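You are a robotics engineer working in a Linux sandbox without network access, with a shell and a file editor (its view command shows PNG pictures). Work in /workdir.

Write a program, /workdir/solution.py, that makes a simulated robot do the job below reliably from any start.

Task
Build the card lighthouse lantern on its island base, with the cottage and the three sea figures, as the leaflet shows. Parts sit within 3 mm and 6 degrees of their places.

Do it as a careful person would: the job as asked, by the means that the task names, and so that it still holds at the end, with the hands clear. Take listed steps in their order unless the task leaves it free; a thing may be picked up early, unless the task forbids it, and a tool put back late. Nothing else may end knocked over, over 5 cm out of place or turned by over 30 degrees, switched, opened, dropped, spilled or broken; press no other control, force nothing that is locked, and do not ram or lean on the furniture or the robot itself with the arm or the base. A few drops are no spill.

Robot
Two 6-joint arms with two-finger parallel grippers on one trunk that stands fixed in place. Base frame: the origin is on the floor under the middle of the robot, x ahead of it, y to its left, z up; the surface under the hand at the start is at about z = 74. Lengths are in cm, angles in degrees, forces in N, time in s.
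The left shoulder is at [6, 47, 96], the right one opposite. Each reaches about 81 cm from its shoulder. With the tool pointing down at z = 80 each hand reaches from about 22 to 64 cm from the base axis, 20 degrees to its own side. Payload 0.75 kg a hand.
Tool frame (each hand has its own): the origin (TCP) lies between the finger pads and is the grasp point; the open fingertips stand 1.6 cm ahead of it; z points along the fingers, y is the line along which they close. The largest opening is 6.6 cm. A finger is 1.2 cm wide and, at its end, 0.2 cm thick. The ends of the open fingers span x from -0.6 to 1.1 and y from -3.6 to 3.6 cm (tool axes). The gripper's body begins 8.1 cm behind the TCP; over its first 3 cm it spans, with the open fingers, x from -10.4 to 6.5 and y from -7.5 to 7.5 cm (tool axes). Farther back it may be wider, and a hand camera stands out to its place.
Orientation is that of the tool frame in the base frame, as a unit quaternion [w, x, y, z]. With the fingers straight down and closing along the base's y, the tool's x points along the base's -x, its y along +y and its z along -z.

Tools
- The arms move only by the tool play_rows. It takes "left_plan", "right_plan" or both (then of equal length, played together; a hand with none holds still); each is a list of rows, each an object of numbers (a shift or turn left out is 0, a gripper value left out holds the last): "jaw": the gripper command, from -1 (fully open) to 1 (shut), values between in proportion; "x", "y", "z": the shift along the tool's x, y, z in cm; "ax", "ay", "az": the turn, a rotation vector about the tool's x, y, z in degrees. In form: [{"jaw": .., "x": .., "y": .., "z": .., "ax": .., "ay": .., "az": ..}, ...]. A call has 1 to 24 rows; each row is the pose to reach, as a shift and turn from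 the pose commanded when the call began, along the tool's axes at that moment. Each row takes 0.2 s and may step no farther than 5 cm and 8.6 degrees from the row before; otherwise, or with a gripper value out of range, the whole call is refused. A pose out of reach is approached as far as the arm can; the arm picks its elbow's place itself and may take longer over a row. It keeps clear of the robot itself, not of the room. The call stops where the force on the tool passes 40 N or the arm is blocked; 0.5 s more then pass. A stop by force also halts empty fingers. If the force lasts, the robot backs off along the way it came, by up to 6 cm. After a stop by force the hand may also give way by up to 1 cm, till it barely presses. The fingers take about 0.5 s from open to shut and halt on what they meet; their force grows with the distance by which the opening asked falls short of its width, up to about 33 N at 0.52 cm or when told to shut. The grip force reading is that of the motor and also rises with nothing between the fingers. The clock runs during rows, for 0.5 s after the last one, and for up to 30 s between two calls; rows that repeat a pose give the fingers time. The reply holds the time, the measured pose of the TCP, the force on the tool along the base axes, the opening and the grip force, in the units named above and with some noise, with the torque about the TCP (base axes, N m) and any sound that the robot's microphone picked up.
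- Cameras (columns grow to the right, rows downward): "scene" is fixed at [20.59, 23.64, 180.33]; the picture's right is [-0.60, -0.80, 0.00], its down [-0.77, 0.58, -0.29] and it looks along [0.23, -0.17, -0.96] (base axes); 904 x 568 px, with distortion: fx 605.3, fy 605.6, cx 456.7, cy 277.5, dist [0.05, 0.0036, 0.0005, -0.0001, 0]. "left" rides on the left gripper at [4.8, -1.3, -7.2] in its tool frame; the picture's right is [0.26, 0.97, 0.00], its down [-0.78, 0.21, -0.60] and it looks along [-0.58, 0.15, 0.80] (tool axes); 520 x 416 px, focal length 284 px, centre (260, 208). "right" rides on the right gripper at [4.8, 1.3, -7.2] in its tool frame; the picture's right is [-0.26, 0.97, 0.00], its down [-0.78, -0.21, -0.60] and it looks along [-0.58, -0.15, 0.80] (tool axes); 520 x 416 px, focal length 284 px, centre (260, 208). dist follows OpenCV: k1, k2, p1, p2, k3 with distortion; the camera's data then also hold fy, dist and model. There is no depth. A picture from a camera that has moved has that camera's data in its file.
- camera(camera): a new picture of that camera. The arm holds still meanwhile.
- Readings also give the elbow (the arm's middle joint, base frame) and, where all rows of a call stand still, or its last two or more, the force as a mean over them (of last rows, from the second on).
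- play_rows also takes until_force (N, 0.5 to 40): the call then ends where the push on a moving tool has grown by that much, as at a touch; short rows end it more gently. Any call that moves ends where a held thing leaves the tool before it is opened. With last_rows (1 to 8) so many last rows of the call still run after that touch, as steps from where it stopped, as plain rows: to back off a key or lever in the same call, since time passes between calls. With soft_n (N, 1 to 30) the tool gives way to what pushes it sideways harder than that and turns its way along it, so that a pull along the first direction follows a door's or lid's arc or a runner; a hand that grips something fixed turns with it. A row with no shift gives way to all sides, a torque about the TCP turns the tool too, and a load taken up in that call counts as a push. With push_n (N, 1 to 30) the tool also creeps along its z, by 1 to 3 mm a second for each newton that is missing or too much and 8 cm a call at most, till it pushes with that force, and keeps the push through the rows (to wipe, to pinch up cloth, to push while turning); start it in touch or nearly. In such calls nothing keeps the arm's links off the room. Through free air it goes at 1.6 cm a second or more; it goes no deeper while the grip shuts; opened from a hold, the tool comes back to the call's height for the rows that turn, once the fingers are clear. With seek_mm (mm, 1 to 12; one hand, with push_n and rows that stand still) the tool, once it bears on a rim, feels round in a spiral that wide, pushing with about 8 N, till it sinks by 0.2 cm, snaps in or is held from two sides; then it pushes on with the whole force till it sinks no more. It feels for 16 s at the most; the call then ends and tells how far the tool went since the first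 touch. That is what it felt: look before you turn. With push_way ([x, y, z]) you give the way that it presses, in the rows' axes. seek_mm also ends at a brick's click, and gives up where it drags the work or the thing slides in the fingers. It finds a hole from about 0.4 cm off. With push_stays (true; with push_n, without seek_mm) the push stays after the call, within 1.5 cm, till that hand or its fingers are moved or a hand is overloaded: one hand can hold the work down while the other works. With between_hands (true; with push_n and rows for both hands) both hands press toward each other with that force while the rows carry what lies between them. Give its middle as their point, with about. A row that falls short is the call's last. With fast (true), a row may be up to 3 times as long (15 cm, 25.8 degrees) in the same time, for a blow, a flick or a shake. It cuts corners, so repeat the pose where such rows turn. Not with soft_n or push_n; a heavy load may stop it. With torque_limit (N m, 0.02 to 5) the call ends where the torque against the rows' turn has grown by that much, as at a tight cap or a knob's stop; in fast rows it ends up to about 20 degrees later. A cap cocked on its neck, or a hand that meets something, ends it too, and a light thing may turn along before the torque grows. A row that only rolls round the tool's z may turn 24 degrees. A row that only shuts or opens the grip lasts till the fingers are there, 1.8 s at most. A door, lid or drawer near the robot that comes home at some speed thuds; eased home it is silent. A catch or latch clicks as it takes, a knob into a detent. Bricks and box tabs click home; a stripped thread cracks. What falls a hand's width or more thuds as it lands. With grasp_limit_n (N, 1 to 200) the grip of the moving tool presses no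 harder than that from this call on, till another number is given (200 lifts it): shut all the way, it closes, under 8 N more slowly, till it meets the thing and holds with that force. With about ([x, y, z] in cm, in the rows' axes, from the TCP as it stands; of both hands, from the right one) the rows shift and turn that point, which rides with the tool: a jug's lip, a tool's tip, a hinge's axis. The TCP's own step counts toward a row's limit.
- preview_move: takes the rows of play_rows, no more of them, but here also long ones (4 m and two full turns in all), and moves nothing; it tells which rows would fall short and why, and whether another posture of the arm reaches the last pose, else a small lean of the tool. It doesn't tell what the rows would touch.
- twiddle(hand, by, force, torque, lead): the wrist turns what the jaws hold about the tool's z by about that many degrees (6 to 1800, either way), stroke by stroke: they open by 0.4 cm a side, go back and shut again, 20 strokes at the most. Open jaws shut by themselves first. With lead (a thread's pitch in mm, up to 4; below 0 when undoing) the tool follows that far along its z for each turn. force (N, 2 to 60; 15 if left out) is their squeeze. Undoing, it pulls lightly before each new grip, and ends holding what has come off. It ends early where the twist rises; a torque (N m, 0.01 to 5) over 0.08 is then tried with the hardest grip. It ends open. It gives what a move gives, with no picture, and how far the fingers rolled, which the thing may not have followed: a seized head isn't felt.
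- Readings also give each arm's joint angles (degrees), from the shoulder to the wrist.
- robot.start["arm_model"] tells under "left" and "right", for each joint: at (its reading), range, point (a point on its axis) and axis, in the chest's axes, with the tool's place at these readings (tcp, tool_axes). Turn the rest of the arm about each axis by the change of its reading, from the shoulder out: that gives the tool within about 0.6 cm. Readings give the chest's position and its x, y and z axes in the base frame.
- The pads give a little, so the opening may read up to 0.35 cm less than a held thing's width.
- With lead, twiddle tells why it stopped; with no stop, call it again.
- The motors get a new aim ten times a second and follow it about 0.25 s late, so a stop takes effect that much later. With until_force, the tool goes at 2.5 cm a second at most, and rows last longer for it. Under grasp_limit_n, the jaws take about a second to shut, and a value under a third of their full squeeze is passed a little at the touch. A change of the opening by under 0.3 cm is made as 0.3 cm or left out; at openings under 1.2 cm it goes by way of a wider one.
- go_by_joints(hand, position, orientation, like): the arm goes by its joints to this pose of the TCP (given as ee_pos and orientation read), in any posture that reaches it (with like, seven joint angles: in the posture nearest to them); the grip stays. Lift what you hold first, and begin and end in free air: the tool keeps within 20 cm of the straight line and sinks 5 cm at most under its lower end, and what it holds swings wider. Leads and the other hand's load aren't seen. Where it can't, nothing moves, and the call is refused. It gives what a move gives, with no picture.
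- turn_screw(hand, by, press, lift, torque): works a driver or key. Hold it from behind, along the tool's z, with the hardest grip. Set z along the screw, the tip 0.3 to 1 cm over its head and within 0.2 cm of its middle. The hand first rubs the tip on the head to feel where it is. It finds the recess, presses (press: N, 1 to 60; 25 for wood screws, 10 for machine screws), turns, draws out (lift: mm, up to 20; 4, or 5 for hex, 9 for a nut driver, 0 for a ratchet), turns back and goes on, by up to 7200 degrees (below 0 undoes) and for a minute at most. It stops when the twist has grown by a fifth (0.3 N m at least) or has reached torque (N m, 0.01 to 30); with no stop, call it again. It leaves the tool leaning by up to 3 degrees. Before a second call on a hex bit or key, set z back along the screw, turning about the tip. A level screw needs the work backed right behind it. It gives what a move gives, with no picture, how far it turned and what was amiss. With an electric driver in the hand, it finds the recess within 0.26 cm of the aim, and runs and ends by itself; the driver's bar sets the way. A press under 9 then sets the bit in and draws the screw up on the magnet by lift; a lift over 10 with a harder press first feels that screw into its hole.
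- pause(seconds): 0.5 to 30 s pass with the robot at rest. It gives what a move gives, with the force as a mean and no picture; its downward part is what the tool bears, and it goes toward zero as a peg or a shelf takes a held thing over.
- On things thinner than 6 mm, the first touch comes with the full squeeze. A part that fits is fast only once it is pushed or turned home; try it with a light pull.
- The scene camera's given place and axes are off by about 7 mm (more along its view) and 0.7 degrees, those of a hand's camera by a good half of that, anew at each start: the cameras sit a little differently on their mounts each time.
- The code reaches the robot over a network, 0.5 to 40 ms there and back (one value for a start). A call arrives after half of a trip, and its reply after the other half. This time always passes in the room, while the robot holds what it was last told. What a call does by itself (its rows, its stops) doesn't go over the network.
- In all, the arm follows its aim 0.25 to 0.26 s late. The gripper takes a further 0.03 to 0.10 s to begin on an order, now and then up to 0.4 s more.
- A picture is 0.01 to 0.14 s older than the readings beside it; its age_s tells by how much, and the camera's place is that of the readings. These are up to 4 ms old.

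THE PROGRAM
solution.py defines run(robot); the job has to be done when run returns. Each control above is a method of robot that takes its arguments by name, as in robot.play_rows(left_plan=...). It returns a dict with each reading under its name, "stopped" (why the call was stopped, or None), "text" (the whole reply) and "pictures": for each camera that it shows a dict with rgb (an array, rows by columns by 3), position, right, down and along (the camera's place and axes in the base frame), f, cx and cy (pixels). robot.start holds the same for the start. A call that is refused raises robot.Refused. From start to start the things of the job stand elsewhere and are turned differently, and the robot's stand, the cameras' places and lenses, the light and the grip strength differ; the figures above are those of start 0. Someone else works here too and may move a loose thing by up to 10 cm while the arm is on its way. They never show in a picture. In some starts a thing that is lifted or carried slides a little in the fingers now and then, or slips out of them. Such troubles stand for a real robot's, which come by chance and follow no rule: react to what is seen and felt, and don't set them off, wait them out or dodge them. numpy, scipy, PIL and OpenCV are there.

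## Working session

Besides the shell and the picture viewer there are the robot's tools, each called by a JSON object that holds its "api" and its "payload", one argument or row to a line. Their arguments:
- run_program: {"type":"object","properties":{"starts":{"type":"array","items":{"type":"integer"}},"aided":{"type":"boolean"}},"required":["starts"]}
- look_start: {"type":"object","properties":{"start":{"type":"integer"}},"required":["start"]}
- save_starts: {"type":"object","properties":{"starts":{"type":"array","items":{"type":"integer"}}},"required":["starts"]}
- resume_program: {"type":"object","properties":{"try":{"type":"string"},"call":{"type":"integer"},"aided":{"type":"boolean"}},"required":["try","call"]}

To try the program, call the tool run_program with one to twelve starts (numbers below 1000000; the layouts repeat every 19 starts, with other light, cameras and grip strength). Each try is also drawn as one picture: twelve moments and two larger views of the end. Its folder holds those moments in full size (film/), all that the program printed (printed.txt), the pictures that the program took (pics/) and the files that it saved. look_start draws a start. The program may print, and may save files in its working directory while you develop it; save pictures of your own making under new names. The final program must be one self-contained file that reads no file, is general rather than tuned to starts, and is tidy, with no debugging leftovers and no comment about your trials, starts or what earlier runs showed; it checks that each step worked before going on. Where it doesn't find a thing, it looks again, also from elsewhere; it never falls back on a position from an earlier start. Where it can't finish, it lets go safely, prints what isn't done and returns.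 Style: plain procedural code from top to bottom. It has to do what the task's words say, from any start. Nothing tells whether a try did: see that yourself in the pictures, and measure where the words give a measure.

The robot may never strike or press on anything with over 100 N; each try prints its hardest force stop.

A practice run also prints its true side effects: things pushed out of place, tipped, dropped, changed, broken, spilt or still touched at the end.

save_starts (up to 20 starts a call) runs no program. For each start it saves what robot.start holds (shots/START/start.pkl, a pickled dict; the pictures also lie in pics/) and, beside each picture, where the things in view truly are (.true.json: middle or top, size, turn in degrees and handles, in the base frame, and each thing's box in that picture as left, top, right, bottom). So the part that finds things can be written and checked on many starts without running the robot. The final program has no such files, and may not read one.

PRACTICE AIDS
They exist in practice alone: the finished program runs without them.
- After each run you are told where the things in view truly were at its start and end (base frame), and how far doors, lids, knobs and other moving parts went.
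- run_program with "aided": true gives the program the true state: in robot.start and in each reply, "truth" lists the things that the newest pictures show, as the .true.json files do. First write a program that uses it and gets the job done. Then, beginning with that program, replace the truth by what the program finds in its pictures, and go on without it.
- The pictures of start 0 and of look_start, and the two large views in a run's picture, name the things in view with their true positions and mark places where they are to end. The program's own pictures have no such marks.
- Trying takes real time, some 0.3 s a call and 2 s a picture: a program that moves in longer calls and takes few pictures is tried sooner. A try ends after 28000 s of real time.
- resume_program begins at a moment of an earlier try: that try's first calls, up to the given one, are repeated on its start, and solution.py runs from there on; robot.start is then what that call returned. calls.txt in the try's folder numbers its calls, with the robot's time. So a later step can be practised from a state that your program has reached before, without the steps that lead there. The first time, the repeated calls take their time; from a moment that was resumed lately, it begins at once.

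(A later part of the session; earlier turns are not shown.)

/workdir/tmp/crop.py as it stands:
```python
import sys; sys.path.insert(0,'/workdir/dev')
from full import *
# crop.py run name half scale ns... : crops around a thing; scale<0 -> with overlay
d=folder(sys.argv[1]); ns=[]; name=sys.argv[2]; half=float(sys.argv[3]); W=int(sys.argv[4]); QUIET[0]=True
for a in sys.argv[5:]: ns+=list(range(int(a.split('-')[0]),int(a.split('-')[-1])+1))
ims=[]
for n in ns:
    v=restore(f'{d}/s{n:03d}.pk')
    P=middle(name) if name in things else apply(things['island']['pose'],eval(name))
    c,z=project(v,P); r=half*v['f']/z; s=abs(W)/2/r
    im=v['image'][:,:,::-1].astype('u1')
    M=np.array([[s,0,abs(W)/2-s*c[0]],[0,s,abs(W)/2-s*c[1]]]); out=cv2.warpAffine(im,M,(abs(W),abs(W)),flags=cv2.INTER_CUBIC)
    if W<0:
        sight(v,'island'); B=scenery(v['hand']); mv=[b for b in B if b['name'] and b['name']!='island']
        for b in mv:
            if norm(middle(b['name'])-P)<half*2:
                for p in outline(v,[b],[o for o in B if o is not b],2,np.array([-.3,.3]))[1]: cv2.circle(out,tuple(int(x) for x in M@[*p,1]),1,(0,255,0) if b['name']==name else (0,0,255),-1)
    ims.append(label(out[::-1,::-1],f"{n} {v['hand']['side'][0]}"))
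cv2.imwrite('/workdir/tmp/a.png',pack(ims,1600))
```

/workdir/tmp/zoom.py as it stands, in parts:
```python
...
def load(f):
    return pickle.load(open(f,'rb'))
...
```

```bash
cd /workdir; cat dev/p4_belief.py
```

```text
# ---------------------------------------------------------------- what is where

CARDS = ('gable', 'wall', 'whale', 'seahorse', 'boat')
ROUND = ('drum1', 'drum2', 'drum3', 'drum4', 'drum5', 'gallery', 'light', 'glazing', 'dome')
LATTICED = ('gallery', 'glazing')
GABLES, WALLS = ('gable a', 'gable b'), ('wall a', 'wall b')
STEPS = GABLES + WALLS + ('roof',) + ROUND + CARDS[2:]

# One covariance, world['spread'], covers the poses of all things and the errors of both arms: offsets of the joints,
# a shift on the tool, a shift at the base, and a shift and turn that change with the posture.
ARM_DOUBT = np.repeat([1.3, .15, .3, .07, .25], [6, 3, 3, 3, 3])
ARM_JITTER = np.repeat([0, .012, .04], [12, 3, 3])
ROWS = {name: slice(36 + 6 * k, 42 + 6 * k) for k, name in enumerate(('island',) + STEPS)}
ROWS.update(left=slice(0, 18), right=slice(18, 36))


def kind_of(name):
    return name.split()[0]


def middle(name):
    return apply(things[name]['pose'], things[name]['shape']['centre'])


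def believe(name, T, shift, turn):
    """Start afresh with a thing at this pose, uncertain by so much along its own axes."""
    things.setdefault(name, dict(shape=SHAPES[kind_of(name)], name=name))['pose'] = T
    world['spread'][ROWS[name]] = world['spread'][:, ROWS[name]] = 0
    doubt(name, shift, turn)


def forget(name):
    """Strike out a thing that is not where it was believed to be; the search for it begins there."""
    note('FORGET', name, middle(name), truth(name))  #DBG
    world['leads'].append(middle(name) * (1, 1, 0) + MAT * Z)
    del things[name]


def doubt(name, shift, turn):
    world['spread'][ROWS[name], ROWS[name]] += spread_of(shift, turn)


def doubt_grip(hand, scale=1):
    """A held part may have slid and turned between the pads, but hardly across them."""
    across = (.025, .6) if kind_of(hand['load']) in CARDS else (.04, 1.5)
    spread = spread_of((.12 * scale, across[0], .12 * scale), (across[1], 2.5 * scale, across[1]))
    H = np.kron(np.eye(2), hand['grip'][:3, :3].T) @ about(CONTACT, hand['grip'][:3, 3])
    world['spread'][ROWS[hand['load']], ROWS[hand['load']]] += H @ spread @ H.T


def floor(points):
    """The height of the table, the mat or the island at these points."""
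    if 'island' not in things:
        return np.full(np.shape(points)[:-1], MAT)
    x, y, _ = np.moveaxis(apply(inv(things['island']['pose']), points), -1, 0)
    on_mat = (MAT_EDGES[0] < x) & (x < MAT_EDGES[1]) & (MAT_EDGES[2] < y) & (y < MAT_EDGES[3])
    return np.where(on_mat, MAT, TABLE) + DECK * ((abs(x) < ISLAND[0]) & (abs(y) < ISLAND[1]))


def ground(points):
    """The height that a hand has to keep above: that of the floor, the leaning leaflet or the robot's beam."""
    height = np.where(np.asarray(points)[..., 0] < BEAM['front'], BEAM['top'], floor(points))
    if 'island' not in things:
        return height
    x, y, _ = np.moveaxis(apply(inv(things['island']['pose']), points), -1, 0)
    slope = np.clip((x - LEAFLET['x']) / LEAFLET['dx'], 0, 1) * (LEAFLET['z1'] - LEAFLET['z0'])
    return height + slope * ((LEAFLET['y0'] < y) & (y < LEAFLET['y1']))


def afloat(kind, T):
    """How far a thing at this pose is above the nearest of the floors that may lie under its middle."""
    floors = floor(apply(T, SHAPES[kind]['centre']) + np.r_[np.eye(3), -np.eye(3)] / 2)
    return min(apply(T, SHAPES[kind]['points'])[:, 2].min() - floors, key=abs)


def gripper(T, opening):
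    return [body(SHAPES[part + side], T @ pose(sign * opening / 2 * Y))
            for part in ('finger_', 'knuckle_') for side, sign in (('a', 1), ('b', -1))]


def holder_of(kind):
    return 'long_holder' if kind == 'wall' else 'holder'


def holders():
    """The card holders as (kind, pose, the card that stands in it)."""
    return [(holder_of(kind_of(name)), thing['pose'], name) for name, thing in things.items() if thing.get('racked')
            ] + world['empty holders']


def furniture():
    bodies = [body(SHAPES['table'], pose())] + [body(SHAPES[kind], T, name) for kind, T, name in holders()]
    if 'island' in things:
        T = things['island']['pose']
        bodies += [body(SHAPES['mat'], T, 'island'), body(SHAPES['leaflet'], T)]
    return bodies


def scenery(hand, tool=None):
    """All that this hand's camera may show."""
    far = other(hand)
    return (list(things.values()) + furniture() + gripper(hand['tool'] if tool is None else tool, hand['opening'])
            + gripper(far['tool'], far['opening']) + [body(SHAPES['palm'], far['tool'])])


def find_mount(hand, view):
    """Correct the camera's place on the hand by the outline of the fingers."""
    grey = dict(view, image=np.repeat(view['image'].max(-1, keepdims=True), 3, -1), pose=hand['mount'])
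    fingers = gripper(pose(), hand['opening'])
    found = fit(grey, fingers[:2], fingers[2:], hand['mount'][:3, 3], hand['mount_spread'])
    if found['share'] > .6:
        hand['mount'] = inv(found['motion']) @ hand['mount']
        hand['mount_spread'] = found['spread'] + spread_of(.01, .02)
    note('mount', hand['side'], found['share'], found['step'])  #DBG


def snap(hand):
    """Take a picture. The arm's errors change with its posture, so they are less sure than at the last one."""
    view = view_of(world['robot'].camera(camera=hand['side'])['pictures'][hand['side']])
    if hand['opening'] > 6.4 and hand['mount_spread'][0, 0] > .02 ** 2:
        find_mount(hand, view)
    for arm in hands.values():
        kept = np.r_[np.ones(12), np.full(6, np.exp(-norm(arm['q'] - arm['seen_at']) / 60))]
        rows = ROWS[arm['side']]
        arm['error'] *= kept
        arm['seen_at'] = arm['q']
        world['spread'][rows] *= kept[:, None]
        world['spread'][:, rows] *= kept
        world['spread'][rows, rows] += np.diag((1 - kept ** 2) * ARM_DOUBT ** 2 + ARM_JITTER ** 2)
    refresh()
    view.update(pose=hand['tool'] @ hand['mount'], hand=hand)
    expose(view, scenery(hand))
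    keep(view)  #DBG
    return view


def influence(name, hand, pivot):
    """How each unknown moves a thing, about the pivot, against the camera of a hand."""
    H = np.zeros((6, len(world['spread'])))
    T = things[name]['pose']
    H[:, ROWS[name]] = about(T[:3, 3], pivot) @ np.kron(np.eye(2), T[:3, :3])
    for arm in hands.values():
        share = (arm['load'] == name) - (arm is hand)
        H[:, ROWS[arm['side']]] = share * about(arm['tool'][:3, 3], pivot) @ misreading(arm, arm['q'])
    return H


def correct(change):
    for hand in hands.values():
        hand['error'] = hand['error'] + change[ROWS[hand['side']]]
        if hand['load']:
            hand['grip'] = hand['grip'] @ pose(*np.split(change[ROWS[hand['load']]], 2))
    for name, thing in things.items():
        thing['pose'] = thing['pose'] @ pose(*np.split(change[ROWS[name]], 2))
    refresh()


def learn(H, information, pull, bias):
    """A step of the Kalman filter over all things and both arms, with the measurement in information form."""
    gain = world['spread'] @ H.T @ inv(np.eye(6) + information @ (bias + H @ world['spread'] @ H.T))
    world['spread'] -= gain @ information @ H @ world['spread']
    world['spread'] = (world['spread'] + world['spread'].T) / 2
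    correct(gain @ pull)


def pin(name, T, shift, turn):
    """Learn that a thing rests at this pose, give or take so much along its own axes."""
    offset, information = inv(things[name]['pose']) @ T, inv(spread_of(shift, turn))
    learn(np.eye(len(world['spread']))[ROWS[name]], information,
          information @ np.r_[offset[:3, 3], turn_of(offset)], np.zeros((6, 6)))


def settle(name):
    """Learn that a loose part rests on the floor."""
    T, H = things[name]['pose'], np.zeros((6, len(world['spread'])))
    H[:, ROWS[name]] = about(T[:3, 3], middle(name)) @ np.kron(np.eye(2), T[:3, :3])
    information = np.diag([0, 0, .12 ** -2, 0, 0, 0])
    learn(H, information, -afloat(kind_of(name), T) * information[2], np.zeros((6, 6)))


def sight(view, name):
    """Fit a thing to the picture, and learn from it about the thing and the arms.

    Returns whether it is there, or None if the picture can't show it.
    """
    hand, pivot = view['hand'], middle(name)
    view['pose'] = hand['tool'] @ hand['mount']
    bodies = scenery(hand)
    movers, others = [b for b in bodies if b['name'] == name], [b for b in bodies if b['name'] != name]
    visible = len(outline(view, movers, others, 4, PROFILE[::5])[0])
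    if visible < 14:
        return None
    H = influence(name, hand, pivot)
    expected = H @ world['spread'] @ H.T
    spread = 2.5 * expected + spread_of(.04, .2)
    ray = pivot - view['pose'][:3, 3]
    lever = np.radians(things[name]['shape']['radius'] / 2)
    blur = np.sqrt(np.trace(spread[:3, :3]) + np.trace(spread[3:, 3:]) * lever ** 2)
    found = fit(view, movers, others, pivot, spread, blur * view['f'] / norm(ray) > 4)
    note('  sight', hand['side'], name, found['share'], found['count'], found['step'], 'sd', np.sqrt(np.diag(expected)))  #DBG
    surprise = found['step'] @ np.linalg.solve(4 * expected + spread_of(.12, 1.5), found['step'])
    if found['share'] < (.45 if name in LATTICED else .6) or found['count'] < 12 or surprise > 14:
        if surprise > 14: note('  SURPRISE', name, surprise)  #DBG
        return False if visible >= 30 else None
    information = inv(found['spread'])
    bias = spread_of(.012, .08 if name == 'island' else .3)
    bias[:3, :3] += np.outer(ray, ray) * (.001 if name == 'island' else .004) ** 2
    learn(H, information - inv(spread), information @ found['step'], bias)
    view['pose'] = hand['tool'] @ hand['mount']
    return True


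def confirm(views, name):
    """Whether the pictures show a thing at or near the pose believed, or None if they can't tell.

    If one of them speaks against it, poses farther off are tried, and kept if more pictures bear them out.
    """
    verdicts = [sight(view, name) for view in views]
    if False in verdicts:
        before = [(entry, dict(entry)) for entry in (world, *hands.values(), *things.values())]
        world['spread'] = world['spread'].copy()
        doubt(name, .3, 6)
        again = [sight(views[k], name) for k in np.argsort([verdict is not False for verdict in verdicts])]
        note('  wider', name, verdicts, again)  #DBG
        if again.count(True) > verdicts.count(True):
            return True
        for entry, old in before:
            entry.update(old)
    return True if True in verdicts else False if False in verdicts else None


def look(hand):
    """A picture, with the camera's pose corrected by the island where that shows."""
    view = snap(hand)
    if 'island' in things:
        sight(view, 'island')
    return view


# ---------------------------------------------------------------- searching

MARKS = dict(navy=('gallery', 'glazing', 'roof'), red=('drum1', 'drum3', 'drum5', 'dome'), gable=('gable',),
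             whale=('whale',), amber=('seahorse',), wall=('wall', 'boat'), white=('drum2', 'drum4'), yellow=('light',))
PLAIN = ('table', 'mat', 'tan', 'finger', 'sand')


def from_above(view, height, step):
    """A grid over the bench at some height, which of its points the picture shows, their pixels and their colours."""
    grid = np.stack(np.meshgrid(np.arange(20, 86, step), np.arange(-58, 62, step), [height]), -1)[:, :, 0]
    pixels, depth = project(view, grid)
    near = in_frame(view, pixels, 2) & (depth > 3) & (norm(grid - view['pose'][:3, 3], axis=-1) < 52)
    return grid, near, pixels, sample(cv2.GaussianBlur(view['image'], (0, 0), .8), pixels)


def peaks(grid, values, least, apart):
    places = []
    while values.max() > least and len(places) < 7:
        places.append(grid.reshape(-1, 3)[values.argmax()])
        values[norm(grid - places[-1], axis=-1) < apart] = 0
    return places


def patches(view, paint):
    """Places on the bench, the boldest first, where a paint shows that no known thing accounts for."""
    grid, near, pixels, colours = from_above(view, MAT + 1.8, .25)
    seen = tint(colours[near] / view['gain'])
    miss = norm(seen[:, None] - tint(COLOURS[[PAINT_NAMES.index(p) for p in (paint,) + PLAIN]] * .8), axis=-1)
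    near[near] = (miss.argmin(1) == 0) & (miss[:, 0] < .12 + .25 * norm(tint(np.float32(PAINT[paint]))[:2]))
    around = np.array([[0, 0], [3, 0], [-3, 0], [0, 3], [0, -3]])
    shown = cast(view, pixels[near][:, None] + around, scenery(view['hand']))[2]
    near[near] = np.isin(shown, [PAINT_NAMES.index(p) for p in ('table', 'mat', 'wood')]).all(1)
    blur, apart = (16, 12) if paint == 'sea' else (4.5, 4)
    return peaks(grid, cv2.GaussianBlur(near.astype(np.float32), (0, 0), blur), .1, apart)


def discs(view):
    """Places under circles as wide as a drum's top. A white drum has little colour to tell it from the table."""
    step, height = .15, DRUM['height'] + DRUM['spigot']
    grid, near, _, colours = from_above(view, TABLE + height, step)
    dy, dx = np.gradient(np.log(colours + 12) @ OPPONENT, axis=(0, 1))
    grain = ((dx + 1j * dy) ** 2).sum(-1)
    grain *= near / (abs(grain) + 1e-4)
    offsets = step * (np.arange(-20, 21) + 1j * np.arange(-20, 21)[:, None])
    rim = (1.6 < abs(offsets)) & (abs(offsets) < 2.9)
    radial = rim * np.exp(2j * np.angle(offsets)) / rim.sum()
    roundness = sum(cv2.filter2D(part(grain), -1, part(radial)) for part in (np.real, np.imag))
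    return [top - height / 2 * Z for top in peaks(grid, roundness, .42, 4)]


def screened(point):
    """Whether a point is so far under the leaflet or the robot's beam that no part can be there."""
    return ground(point + np.outer((-1.5, 1.5), Y)).max() > floor(point) + 3


def attitudes(kind, tumbled):
    """The ways in which a kind of thing may rest: its turn, and how unsure that is."""
    if kind in CARDS:
        return [(pose(turn=turn_of(things['island']['pose'])), (1, 1.5, 5))]
    if kind == 'roof':
        return [(pose(turn=yaw * Z), (4, 4, 12)) for yaw in range(0, 180, 30)]
    if not tumbled:
        return [(pose(), (9, 9, .5))]
    return [(pose(turn=yaw * Z) @ pose(turn=tilt * Y), (12, 12, 16))
            for tilt, count in ((28, 4), (90, 8), (180, 1)) for yaw in np.arange(count) * 360 / count]


def identify(view, kinds, place, tumbled):
    """The kind of thing, and the pose, that account best for a patch of paint. A close call scores nothing."""
    bodies, results = scenery(view['hand']), []
    for kind in kinds:
        shape = SHAPES[kind]
        for T, turn in attitudes(kind, tumbled):
            height = floor(place) + shape['centre'][2] * T[2, 2] - apply(T, shape['points'])[:, 2].min()
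            ray = place - view['pose'][:3, 3]
            pivot = place + ray * (height - place[2]) / ray[2]
            T = pose(pivot - apply(T, shape['centre'])) @ T
            for spread in (spread_of((1.1, 1.1, .3), turn), spread_of((.3, .3, .25), np.divide(turn, 2))):
                movers = [body(shape, T)] + [body(SHAPES[holder_of(kind)], T)] * (kind in CARDS)
                found = fit(view, movers, bodies, apply(T, shape['centre']), spread)
                T = found['motion'] @ T
                if found['share'] < .25:
                    break
            score = found['share'] * found['count'] / (found['count'] + 10) / (1 + (afloat(kind, T) / 2.2) ** 4)
            results.append((score, kind, T))
    score, kind, T = max(results, key=lambda result: result[0])
    rival = max((result[0] for result in results if result[1] != kind), default=0)
    note('  identify', place, tumbled, kind, score, rival)  #DBG
    return score * (score > rival + .12), kind, T


def missing():
    return [name for name in ('island',) + STEPS if name not in things]


def overlaps(kind, T):
    """Whether a thing of this kind at pose T would stand in a known part or in the leaflet."""
    centre = apply(T, SHAPES[kind]['centre'])
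    distances = [norm((apply(things[name]['pose'], things[name]['shape']['points'][::7]) - centre)[:, :2], axis=1).min()
                 for name in things if name != 'island']
    return min(distances, default=np.inf) < (2.5 if kind in CARDS else 1) or screened(centre)


def island_fits(view):
    """Poses of the island and its mat that suit the patches of sea in a picture, with their scores."""
    others = gripper(view['hand']['tool'], view['hand']['opening']) + [body(SHAPES['table'], pose(-5 * Z))]
    for place in patches(view, 'sea')[:3]:
        for yaw, along in ((0, 0), (0, -6), (0, 6), (30, 0), (-30, 0)):
            T = pose((*place[:2], MAT), yaw * Z) @ pose((3, along, 0))
            for shift, turn in (((3, 3, .6), (1.5, 1.5, 12)), (1, 3), (.4, 1.5)):
                movers = [body(SHAPES[kind], T) for kind in ('island', 'mat')]
                found = fit(view, movers, others, T[:3, 3], spread_of(shift, turn))
                T = found['motion'] @ T
                if found['share'] < .2:
                    break
            note('  island', found['share'], found['count'], T[:3, 3], turn_of(T))  #DBG
            yield found['share'] * found['count'] / (found['count'] + 30), T


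def find_island(view):
    """The island lies level on the mat, so any other tilt or height of it in a picture is the arm's error."""
    T = next((T for score, T in island_fits(view) if score > .6), None)
    if T is not None:
        believe('island', pose((*T[:2, 3], MAT), heading(T[:, 0]) * Z), (3, 3, .01), (.03, .03, 6))
        level_pose, information = things['island']['pose'], inv(spread_of(.2, .7))
        learn(influence('island', view['hand'], level_pose[:3, 3]), information, information @ gap(T, level_pose),
              np.zeros((6, 6)))
        sight(view, 'island')
        expose(view, scenery(view['hand']))


def discover(view, tumbled=False):
    """Search a picture for the things that are still missing."""
    if 'island' not in things:
        find_island(view)
    for paint, kinds in MARKS.items():
        if 'island' not in things or not any(kind_of(name) in kinds for name in missing()):
            continue
        for place in (discs(view) if paint == 'white' and not tumbled else []) + patches(view, paint):
            explained = cast(view, project(view, place[None])[0], list(things.values()))[3][0] >= 0
            if explained or screened(place) or (kinds[0] in CARDS and ground(place) != MAT and place[1] > 0):
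                continue
            score, kind, T = identify(view, kinds, place, tumbled and kinds[0] in ROUND)
            if score < .55 or overlaps(kind, T):
                continue
            names = [name for name in STEPS if kind_of(name) == kind]
            name = min(names, key=lambda n: things[n]['score'] if n in things else 0)
            if name in things and things[name]['score'] > score - .05:
                continue
            believe(name, T, *(((.3, .3, .05), (.5, 1, 2)) if kind in CARDS else (.35, 4)))
            things[name].update(score=score, racked=kind in CARDS)
            sight(view, name)
            if kind not in CARDS:
                settle(name)


def loose():
    """The parts that lie about."""
    held = [hand['load'] for hand in hands.values()]
    return [name for name in STEPS if name in things and name not in held and not things[name].get('seated')]


def vanished(view, name):
    """Whether a picture shows the bare bench where a thing should be."""
    bodies, points = scenery(view['hand']), apply(things[name]['pose'], things[name]['shape']['points'][::3])
    pixels = project(view, .8 * points[:, None] + .2 * middle(name))[0]
    there, gone = (tint(cast(view, pixels, shown)[1]) for shown in (bodies, [b for b in bodies if b['name'] != name]))
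    seen = tint(sample(view['image'], pixels))
    telling = in_frame(view, pixels, 3) & (norm(there - gone, axis=-1) > .15)
    votes = (norm(seen - gone, axis=-1) < norm(seen - there, axis=-1))[telling]
    note('  vanished', name, len(votes), votes.mean() if len(votes) else None)  #DBG
    return len(votes) > 20 and votes.mean() > .7


def review(view):
    """Check that the loose parts in a picture are still there, and look for any that aren't."""
    for name in loose():
        if norm(middle(name) - view['pose'][:3, 3]) < 36 and confirm([view], name) is False and vanished(view, name):
            forget(name)
    discover(view)
```

```bash
cd /workdir; export OMP_NUM_THREADS=1; grep -n "PIC" runs/030_start57/log.txt | sed -n 48,80p | cut -c1-100
```

```text
(no output)
```

```bash
cd /workdir; export OMP_NUM_THREADS=1; sed -n 290,365p runs/030_start57/log.txt | cut -c1-170; cat dev/hooks.py
```

```text
120|222|509    descent [-0.08 0.01 -0.02]
120|222|509   grasp miss [-0.08 0.01 -0.02 0.30 -0.47 1.21] ([53.0, -25.4, 76.9], -90.0, 90)
121|224|514   gripped wall a 0.08
122|226|519 travel right [32.31 60.86 34.81 41.50 61.75 -69.53] 3
123|230|524   watch 1.66 [-8.67 6.71 7.75] 1
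128|236|531 PIC 28 right [1.17 1.16 1.23]
128|236|531   sight right island 0.96 235 [0.08 0.12 0.07 0.05 0.09 0.02] sd [0.12 0.10 0.09 0.26 0.26 0.26]
129|236|532 PIC 29 left [1.02 0.96 0.97]
129|236|533   sight left island 0.97 430 [0.03 0.09 -0.07 0.27 0.13 0.25] sd [0.12 0.10 0.09 0.28 0.27 0.28]
129|236|533   sight left gable b 0.87 164 [-0.02 -0.02 -0.04 0.03 -0.35 0.07] sd [0.03 0.03 0.04 0.39 0.63 0.41]
129|236|534   sight right gable a 0.87 148 [0.01 -0.00 -0.02 -0.08 -0.14 0.13] sd [0.03 0.04 0.03 0.23 0.22 0.25]
129|236|534   sight left gable a 0.75 133 [-0.01 -0.01 -0.02 0.02 -0.10 0.06] sd [0.02 0.02 0.02 0.21 0.19 0.22]
129|236|535   sight right wall a 0.93 268 [-0.01 -0.07 -0.05 0.09 -0.03 -0.06] sd [0.05 0.19 0.19 3.55 0.90 0.90]
129|236|535   sight left wall a 0.73 146 [-0.01 -0.02 -0.01 -0.17 -0.06 0.02] sd [0.03 0.06 0.04 0.40 0.36 0.34]
129|236|535   seen wall a [0.46 0.43 -0.96] [0.53 -0.44 0.02] ([56.6, -2.5, 84.8], -90.0, 90)
132|241|540    steer [0.01 0.13 0.33] [0.08 -0.40 0.67 0.37 -0.35 -0.15]
135|245|544    steer [-0.01 0.01 -0.01] [0.03 -0.25 0.41 0.50 -0.14 -0.19]
136|245|544 PIC 30 right [1.17 1.18 1.24]
136|245|545   sight right island 0.97 229 [0.03 0.03 -0.00 -0.07 0.01 -0.01] sd [0.03 0.04 0.03 0.12 0.13 0.14]
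137|245|545 PIC 31 left [1.02 0.96 0.96]
137|245|546   sight left island 0.97 429 [-0.01 -0.00 -0.01 0.03 0.07 0.03] sd [0.03 0.03 0.03 0.11 0.11 0.11]
137|245|546   sight right gable a 0.89 170 [0.01 -0.00 -0.03 -0.02 -0.08 0.12] sd [0.02 0.03 0.02 0.19 0.19 0.21]
137|245|546   sight left gable a 0.71 124 [-0.01 -0.01 -0.02 0.01 -0.05 0.04] sd [0.02 0.02 0.02 0.18 0.17 0.19]
137|245|546   sight left gable b 0.82 163 [-0.00 -0.01 -0.01 0.00 -0.20 0.02] sd [0.02 0.02 0.03 0.33 0.45 0.32]
137|245|546   sight right wall a 0.93 268 [-0.00 -0.00 0.00 0.07 0.00 -0.00] sd [0.01 0.03 0.02 0.29 0.31 0.27]
137|245|547   sight left wall a 0.63 115 [-0.01 -0.00 -0.01 -0.06 0.04 0.02] sd [0.02 0.03 0.02 0.25 0.26 0.23]
137|245|547   seen wall a [0.03 0.01 -0.01] [0.13 0.11 0.16] ([56.8, -2.2, 83.8], -90.0, 90)
138|247|548     ease [0.00 0.70 0.00 0.00 -0.00 0.00] [-0.04 -0.05 0.15 -0.21 -0.04 -0.02]
138|247|548   dipped wall a [0.09 0.18 0.07]
139|247|550     ease [0.20 0.72 0.00 0.00 -1.07 0.00] [-0.03 -0.31 -0.17 -0.00 -0.30 -0.20]
139|247|550   lowered wall a [-0.27 -0.07 -1.24]
140|248|552     stir 0 [-0.24 -0.01 -0.33]
141|249|554     ease [0.07 0.26 0.00 0.00 0.32 0.00] [-0.07 -0.18 0.28 0.12 -0.05 -0.48]
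141|249|554   lowered wall a [-0.03 0.06 -0.06]
142|249|555 PIC 32 right [1.18 1.18 1.25]
142|249|555   sight right island 0.94 173 [-0.02 0.01 -0.02 0.00 0.11 0.14] sd [0.03 0.04 0.03 0.12 0.13 0.13]
143|249|556 PIC 33 left [0.98 0.91 0.91]
143|249|556   sight left island 0.97 414 [0.01 -0.02 0.02 -0.02 0.00 0.04] sd [0.03 0.02 0.02 0.10 0.10 0.09]
143|249|556   sight right gable b 0.90 76 [-0.03 -0.02 0.05 -0.05 -0.22 -0.16] sd [0.03 0.04 0.03 0.31 0.39 0.29]
143|249|557   sight left gable b 0.89 155 [-0.03 -0.02 0.01 0.07 -0.31 0.04] sd [0.02 0.02 0.02 0.28 0.29 0.26]
143|249|557   sight right gable a 0.97 171 [0.00 -0.00 -0.00 -0.07 -0.10 -0.06] sd [0.02 0.03 0.02 0.18 0.17 0.18]
143|249|557   sight left gable a 0.84 131 [-0.00 0.01 0.00 0.06 -0.05 0.04] sd [0.02 0.02 0.02 0.17 0.16 0.17]
143|249|557   sight right wall a 0.95 248 [-0.00 -0.01 0.01 0.03 -0.05 -0.01] sd [0.01 0.02 0.01 0.21 0.23 0.20]
143|249|558   sight left wall a 0.65 86 [-0.00 -0.00 -0.01 0.05 0.02 0.00] sd [0.02 0.03 0.02 0.21 0.22 0.20]
143|249|558   straddling [-0.05 0.06 -1.07] ([56.8, -2.2, 81.5], -91.0, 90)
143|249|558   lining wall a [0.17 0.20 0.00] -0.67
144|251|562     ease [0.15 0.63 0.00 0.00 -0.79 0.00] [-0.08 0.20 -0.23 0.57 -0.54 -0.23]
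144|251|562   lining wall a [-0.22 -0.13 0.00] -0.06
145|252|565     ease [-0.08 0.00 0.00 0.00 0.78 0.00] [0.02 -0.20 -0.37 -0.56 0.33 0.33]
145|252|565   lining wall a [-0.02 0.09 0.00] -0.35
146|252|567     ease [0.09 0.31 0.00 0.00 -0.13 0.00] [-0.08 -0.10 -0.08 -0.23 -0.04 0.17]
146|252|567   lining wall a [-0.12 0.12 0.00] -0.12
147|253|569     ease [0.14 0.10 0.00 0.00 0.00 0.00] [-0.05 0.07 -0.37 -0.19 0.03 0.12]
148|254|571     ease [0.00 0.75 0.00 0.00 -0.00 0.00] [0.00 -0.65 -0.08 0.09 -0.17 -0.00]
148|254|571   dipped wall a [-0.31 -0.08 -0.84]
149|255|573     stir 0 [-0.46 -0.17 -0.83]
150|255|575     stir 1 [-0.34 -0.21 -0.81]
151|256|577     stir 2 [-0.23 -0.20 -0.79]
152|257|580     stir 3 [-0.14 0.12 -0.85]
153|258|582     stir 4 [-0.14 0.18 -0.86]
154|258|584     stir 5 [-0.47 0.11 -0.81]
155|259|587     ease [-0.00 -0.34 0.00 0.00 0.00 0.00] [0.09 -0.08 0.25 -0.58 -0.06 0.60]
156|259|587 PIC 34 right [1.10 1.10 1.16]
156|259|587   sight right island 0.95 163 [0.01 -0.02 0.02 0.02 0.00 0.16] sd [0.03 0.03 0.03 0.11 0.12 0.12]
157|259|588 PIC 35 left [1.06 0.99 0.99]
157|259|589   sight left island 0.97 408 [-0.00 0.00 0.01 0.01 0.03 0.02] sd [0.03 0.02 0.02 0.09 0.09 0.09]
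157|259|589   sight right gable b 0.01 1 [0.01 -0.01 -0.02 0.01 0.01 0.02] sd [0.02 0.03 0.02 0.26 0.27 0.23]
157|259|589   sight left gable b 0.14 24 [0.09 0.09 -0.03 -0.07 -0.07 -0.07] sd [0.02 0.02 0.02 0.25 0.26 0.23]
157|259|589   sight right gable a 0.56 106 [-0.01 -0.00 0.02 0.00 -0.07 -0.00] sd [0.02 0.03 0.02 0.17 0.16 0.18]
157|259|589   sight left gable a 0.86 146 [-0.00 -0.03 0.01 0.32 -0.18 -0.36] sd [0.02 0.02 0.02 0.16 0.16 0.16]
157|259|590   sight right wall a 0.71 177 [-0.02 -0.01 0.01 0.11 0.28 -0.14] sd [0.03 0.27 0.27 5.00 0.65 0.62]
157|259|590   sight left wall a 0.60 66 [0.01 0.04 -0.01 0.07 0.07 0.11] sd [0.03 0.06 0.04 0.47 0.36 0.33]
157|259|591   sight left wall a 0.58 67 [-0.00 0.06 0.00 0.76 0.13 1.31] sd [0.37 0.37 0.30 6.02 6.01 6.01]
157|259|592   sight right wall a 0.71 180 [-0.00 0.00 -0.00 -0.02 0.09 -0.01] sd [0.37 0.37 0.30 6.02 6.01 6.01]
157|259|592   wider wall a [True, False] [False, True]
157|259|592   straddling [-0.45 0.17 -0.68] ([57.3, -2.3, 81.1], -92.0, 90)


import pickle as _pk, time as _tm, os as _os
_D = dict(n=0, t0=_tm.time(), t=0, truth={}, calls=0, log=None)
_NAME={'widest tower drum':'drum1','wide tower drum':'drum2','medium tower drum':'drum3','narrow tower drum':'drum4','narrowest tower drum':'drum5','tower gallery':'gallery','battery tea light':'light','lantern glazing':'glazing','lantern dome':'dome','cottage roof':'roof','cottage gable':'gable','cottage wall':'wall','whale figure':'whale','seahorse figure':'seahorse','boat figure':'boat'}
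def _fmt(x):
    if isinstance(x, (float, np.floating)): return f'{x:.2f}'
    if isinstance(x, np.ndarray): return '[' + ' '.join(f'{v:.2f}' for v in x.ravel()) + ']'
    return str(x)
def note(*a):
    print(f"{_D['calls']}|{_D['t']:.0f}|{_tm.time()-_D['t0']:.0f}", *map(_fmt, a), file=_D['log'], flush=True)
def state():
    return dict(hands={s: {k: (v.copy() if isinstance(v, np.ndarray) else v) for k, v in h.items() if k != 'lens'} for s, h in hands.items()},
                things={n: {k: v for k, v in t.items() if k != 'shape'} for n, t in things.items()},
                world=_pk.loads(_pk.dumps({k: v for k, v in world.items() if k != 'robot'})))
def keep(view):
    _D['n'] += 1
    note('PIC', _D['n'], view['hand']['side'], view['gain'])
    _pk.dump(dict(state(), image=view['image'].astype('u1'), side=view['hand']['side'], f=view['f'], centre=view['centre'], gain=view['gain'], truth=_D['truth']), open(f"s{_D['n']:03d}.pk", 'wb'))
def truth(name):
    c = [t for t in _D['truth'] or [] if _NAME.get(t['name']) == kind_of(name)]
    if not c or name not in things: return None
    t = min(c, key=lambda t: norm(middle(name) - t['centre']))
    return t['centre'], t['yaw'], t['tilt']
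class _Spy:
    def __init__(self, robot): self.r = robot; self.start = robot.start; self.Refused = robot.Refused; _D['truth'] = robot.start.get('truth')
    def __getattr__(self, k):
        def call(**kw):
            r = getattr(self.r, k)(**kw); _D['calls'] += 1; _D['t'] = r.get('t', _D['t']); _D['truth'] = r.get('truth', _D['truth']); _D['last'] = r
            if k == 'camera' and _D['n'] == 2: note('CAMKEYS', list(r), r['text'][:300])
            extra = [l for l in r['text'].split('\n') if any(w in l.lower() for w in ('sound', 'heard', 'short', 'left the', 'microphone'))]
            if extra: note('TEXT', extra)
            return r
        return call
_run = run
def run(robot):
    _D.update(log=open('log.txt', 'w'), t0=_tm.time(), n=0, calls=0)
    try:
        _run(_Spy(robot))
    finally:
        note('END'); _pk.dump(state(), open('end.pk', 'wb'))
```

```bash
cd /workdir; export OMP_NUM_THREADS=1; python tmp/crop.py 30_57 "wall a" 6 520 30-35
```

```text
(no output)
```

View /workdir/tmp/a.png

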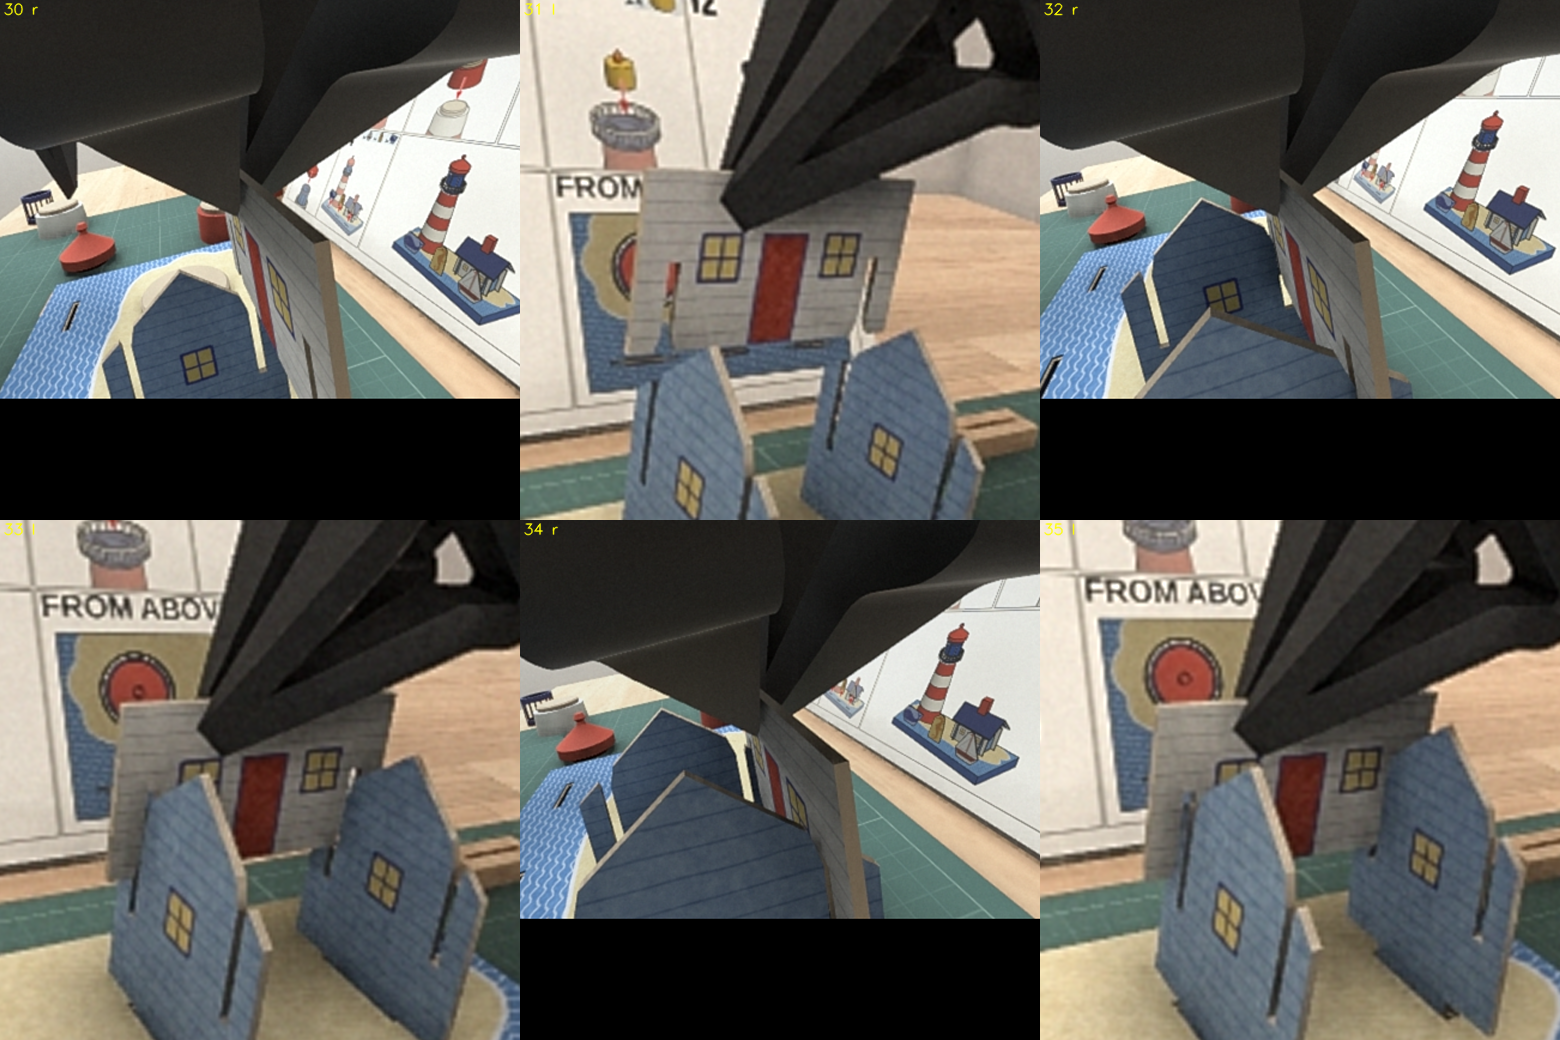

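```bash
cd /workdir; export OMP_NUM_THREADS=1; python - <<'E'
import pickle, numpy as np, glob, re
np.set_printoptions(precision=2, suppress=True, linewidth=200)
for n in (30,32,34,36,38,40):
    s=pickle.load(open(f'runs/030_start57/s{n:03d}.pk','rb')); h=s['hands']['right']
    print(n,h['q'],h['command'],h['error'][:6])
E
grep -h " in wall a" runs/02[3-9]*/log.txt runs/030*/log.txt | awk '{print $8,$9,$10,$11,$12,$13, $7, $15,$16,$17}' | sort -k2 -n | tail -20; sed -n 145,152p runs/030_start57/calls.txt | cut -c1-300
```

```text
30 [ 32.42  62.44  35.31  42.13  59.79 -71.18] [ 32.25  61.92  35.46  42.83  59.45 -71.52] [-0.46  0.13  0.35  0.26  1.84 -0.83]
32 [ 32.62  64.07  36.2   42.03  57.71 -71.87] [ 32.86  63.63  35.47  41.92  57.87 -71.4 ] [-0.46  0.15  0.32  0.26  1.84 -0.82]
34 [ 32.45  65.26  34.47  41.43  57.78 -70.59] [ 32.36  62.28  33.77  42.01  57.71 -71.19] [-0.46  0.13  0.33  0.26  1.85 -0.82]
36 [ 32.34  65.66  33.9   41.21  58.46 -69.69] [ 32.28  62.38  33.66  41.72  58.09 -70.28] [-0.46  0.15  0.32  0.26  1.85 -0.81]
38 [ 32.34  65.8   33.51  41.34  58.5  -69.27] [ 32.32  62.81  32.54  41.52  58.55 -69.57] [-0.46  0.13  0.34  0.26  1.85 -0.81]
40 [ 32.56  66.69  31.92  40.4   59.25 -68.82] [ 32.71  66.21  31.86  40.51  58.87 -68.98] [-0.46  0.17  0.29  0.26  1.85 -0.82]
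[29.07 59.40 46.58 39.92 58.27 -76.58] 0.19] -7.2, 79.7], -91.0,
[27.66 59.45 46.39 43.30 59.09 -79.91] -0.04] -7.2, 80.0], -91.0,
[29.25 59.48 46.40 39.44 58.31 -76.96] 0.29] -7.2, 79.5], -91.0,
[29.29 59.49 45.47 38.21 58.96 -75.99] -0.11] -7.2, 80.0], -91.0,
[28.57 59.61 46.00 40.93 59.11 -75.30] 0.00] -7.1, 79.9], -90.0,
[29.68 59.68 45.31 36.22 59.02 -74.79] -0.07] -7.3, 79.9], -91.0,
[28.96 59.75 45.73 39.02 59.16 -76.89] 0.10] -7.1, 79.7], -90.0,
[29.00 59.83 44.20 38.81 60.06 -73.68] -0.19] -7.0, 80.1], -90.0,
[38.80 59.84 42.92 23.65 60.01 -62.77] 0.10] -2.2, 79.1], 90.0,
[30.68 59.91 44.71 32.31 57.80 -71.31] -0.07] -7.2, 79.2], 89.0,
[28.05 60.29 44.13 40.91 60.62 -78.39] 0.26] -7.2, 79.7], -90.0,
[28.51 60.36 45.13 40.34 60.05 -76.59] 0.18] -7.2, 79.7], -91.0,
[28.66 61.50 40.51 36.59 63.12 -72.49] -0.13] -7.1, 79.3], 90.0,
[29.31 61.72 41.23 36.72 62.32 -74.68] -0.07] -7.2, 80.0], -90.0,
[28.31 62.07 39.51 37.93 64.22 -72.78] -0.18] -7.2, 79.4], 90.0,
[29.55 63.06 38.78 35.22 64.59 -70.79] 0.07] -7.1, 79.8], -90.0,
[30.79 64.47 34.67 29.45 66.49 -68.87] -0.13] -7.2, 79.3], 91.0,
[32.37 67.23 31.21 40.63 59.50 -68.70] -0.72] -2.4, 80.7], -92.0,
[32.93 67.44 31.94 39.98 59.42 -70.52] -0.06] -2.2, 79.9], -90.0,
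[32.08 67.88 34.36 45.30 58.75 -77.79] 0.08] -2.2, 79.8], -91.0,
145 251.7 s go_by_joints
146 252.4 s go_by_joints
147 253.2 s go_by_joints
148 253.9 s go_by_joints
149 254.7 s go_by_joints
150 255.4 s go_by_joints
151 256.1 s go_by_joints
152 256.9 s go_by_joints
```

```bash
cd /workdir; export OMP_NUM_THREADS=1; python tmp/crop.py 30_57 "gable b" 4 780 33 35 37 41; grep -n -A12 "def card_shapes\|GABLE_OUT\|WALL_OUT" dev/p1b_dims.py | head -60
```

```text
(no output)
```

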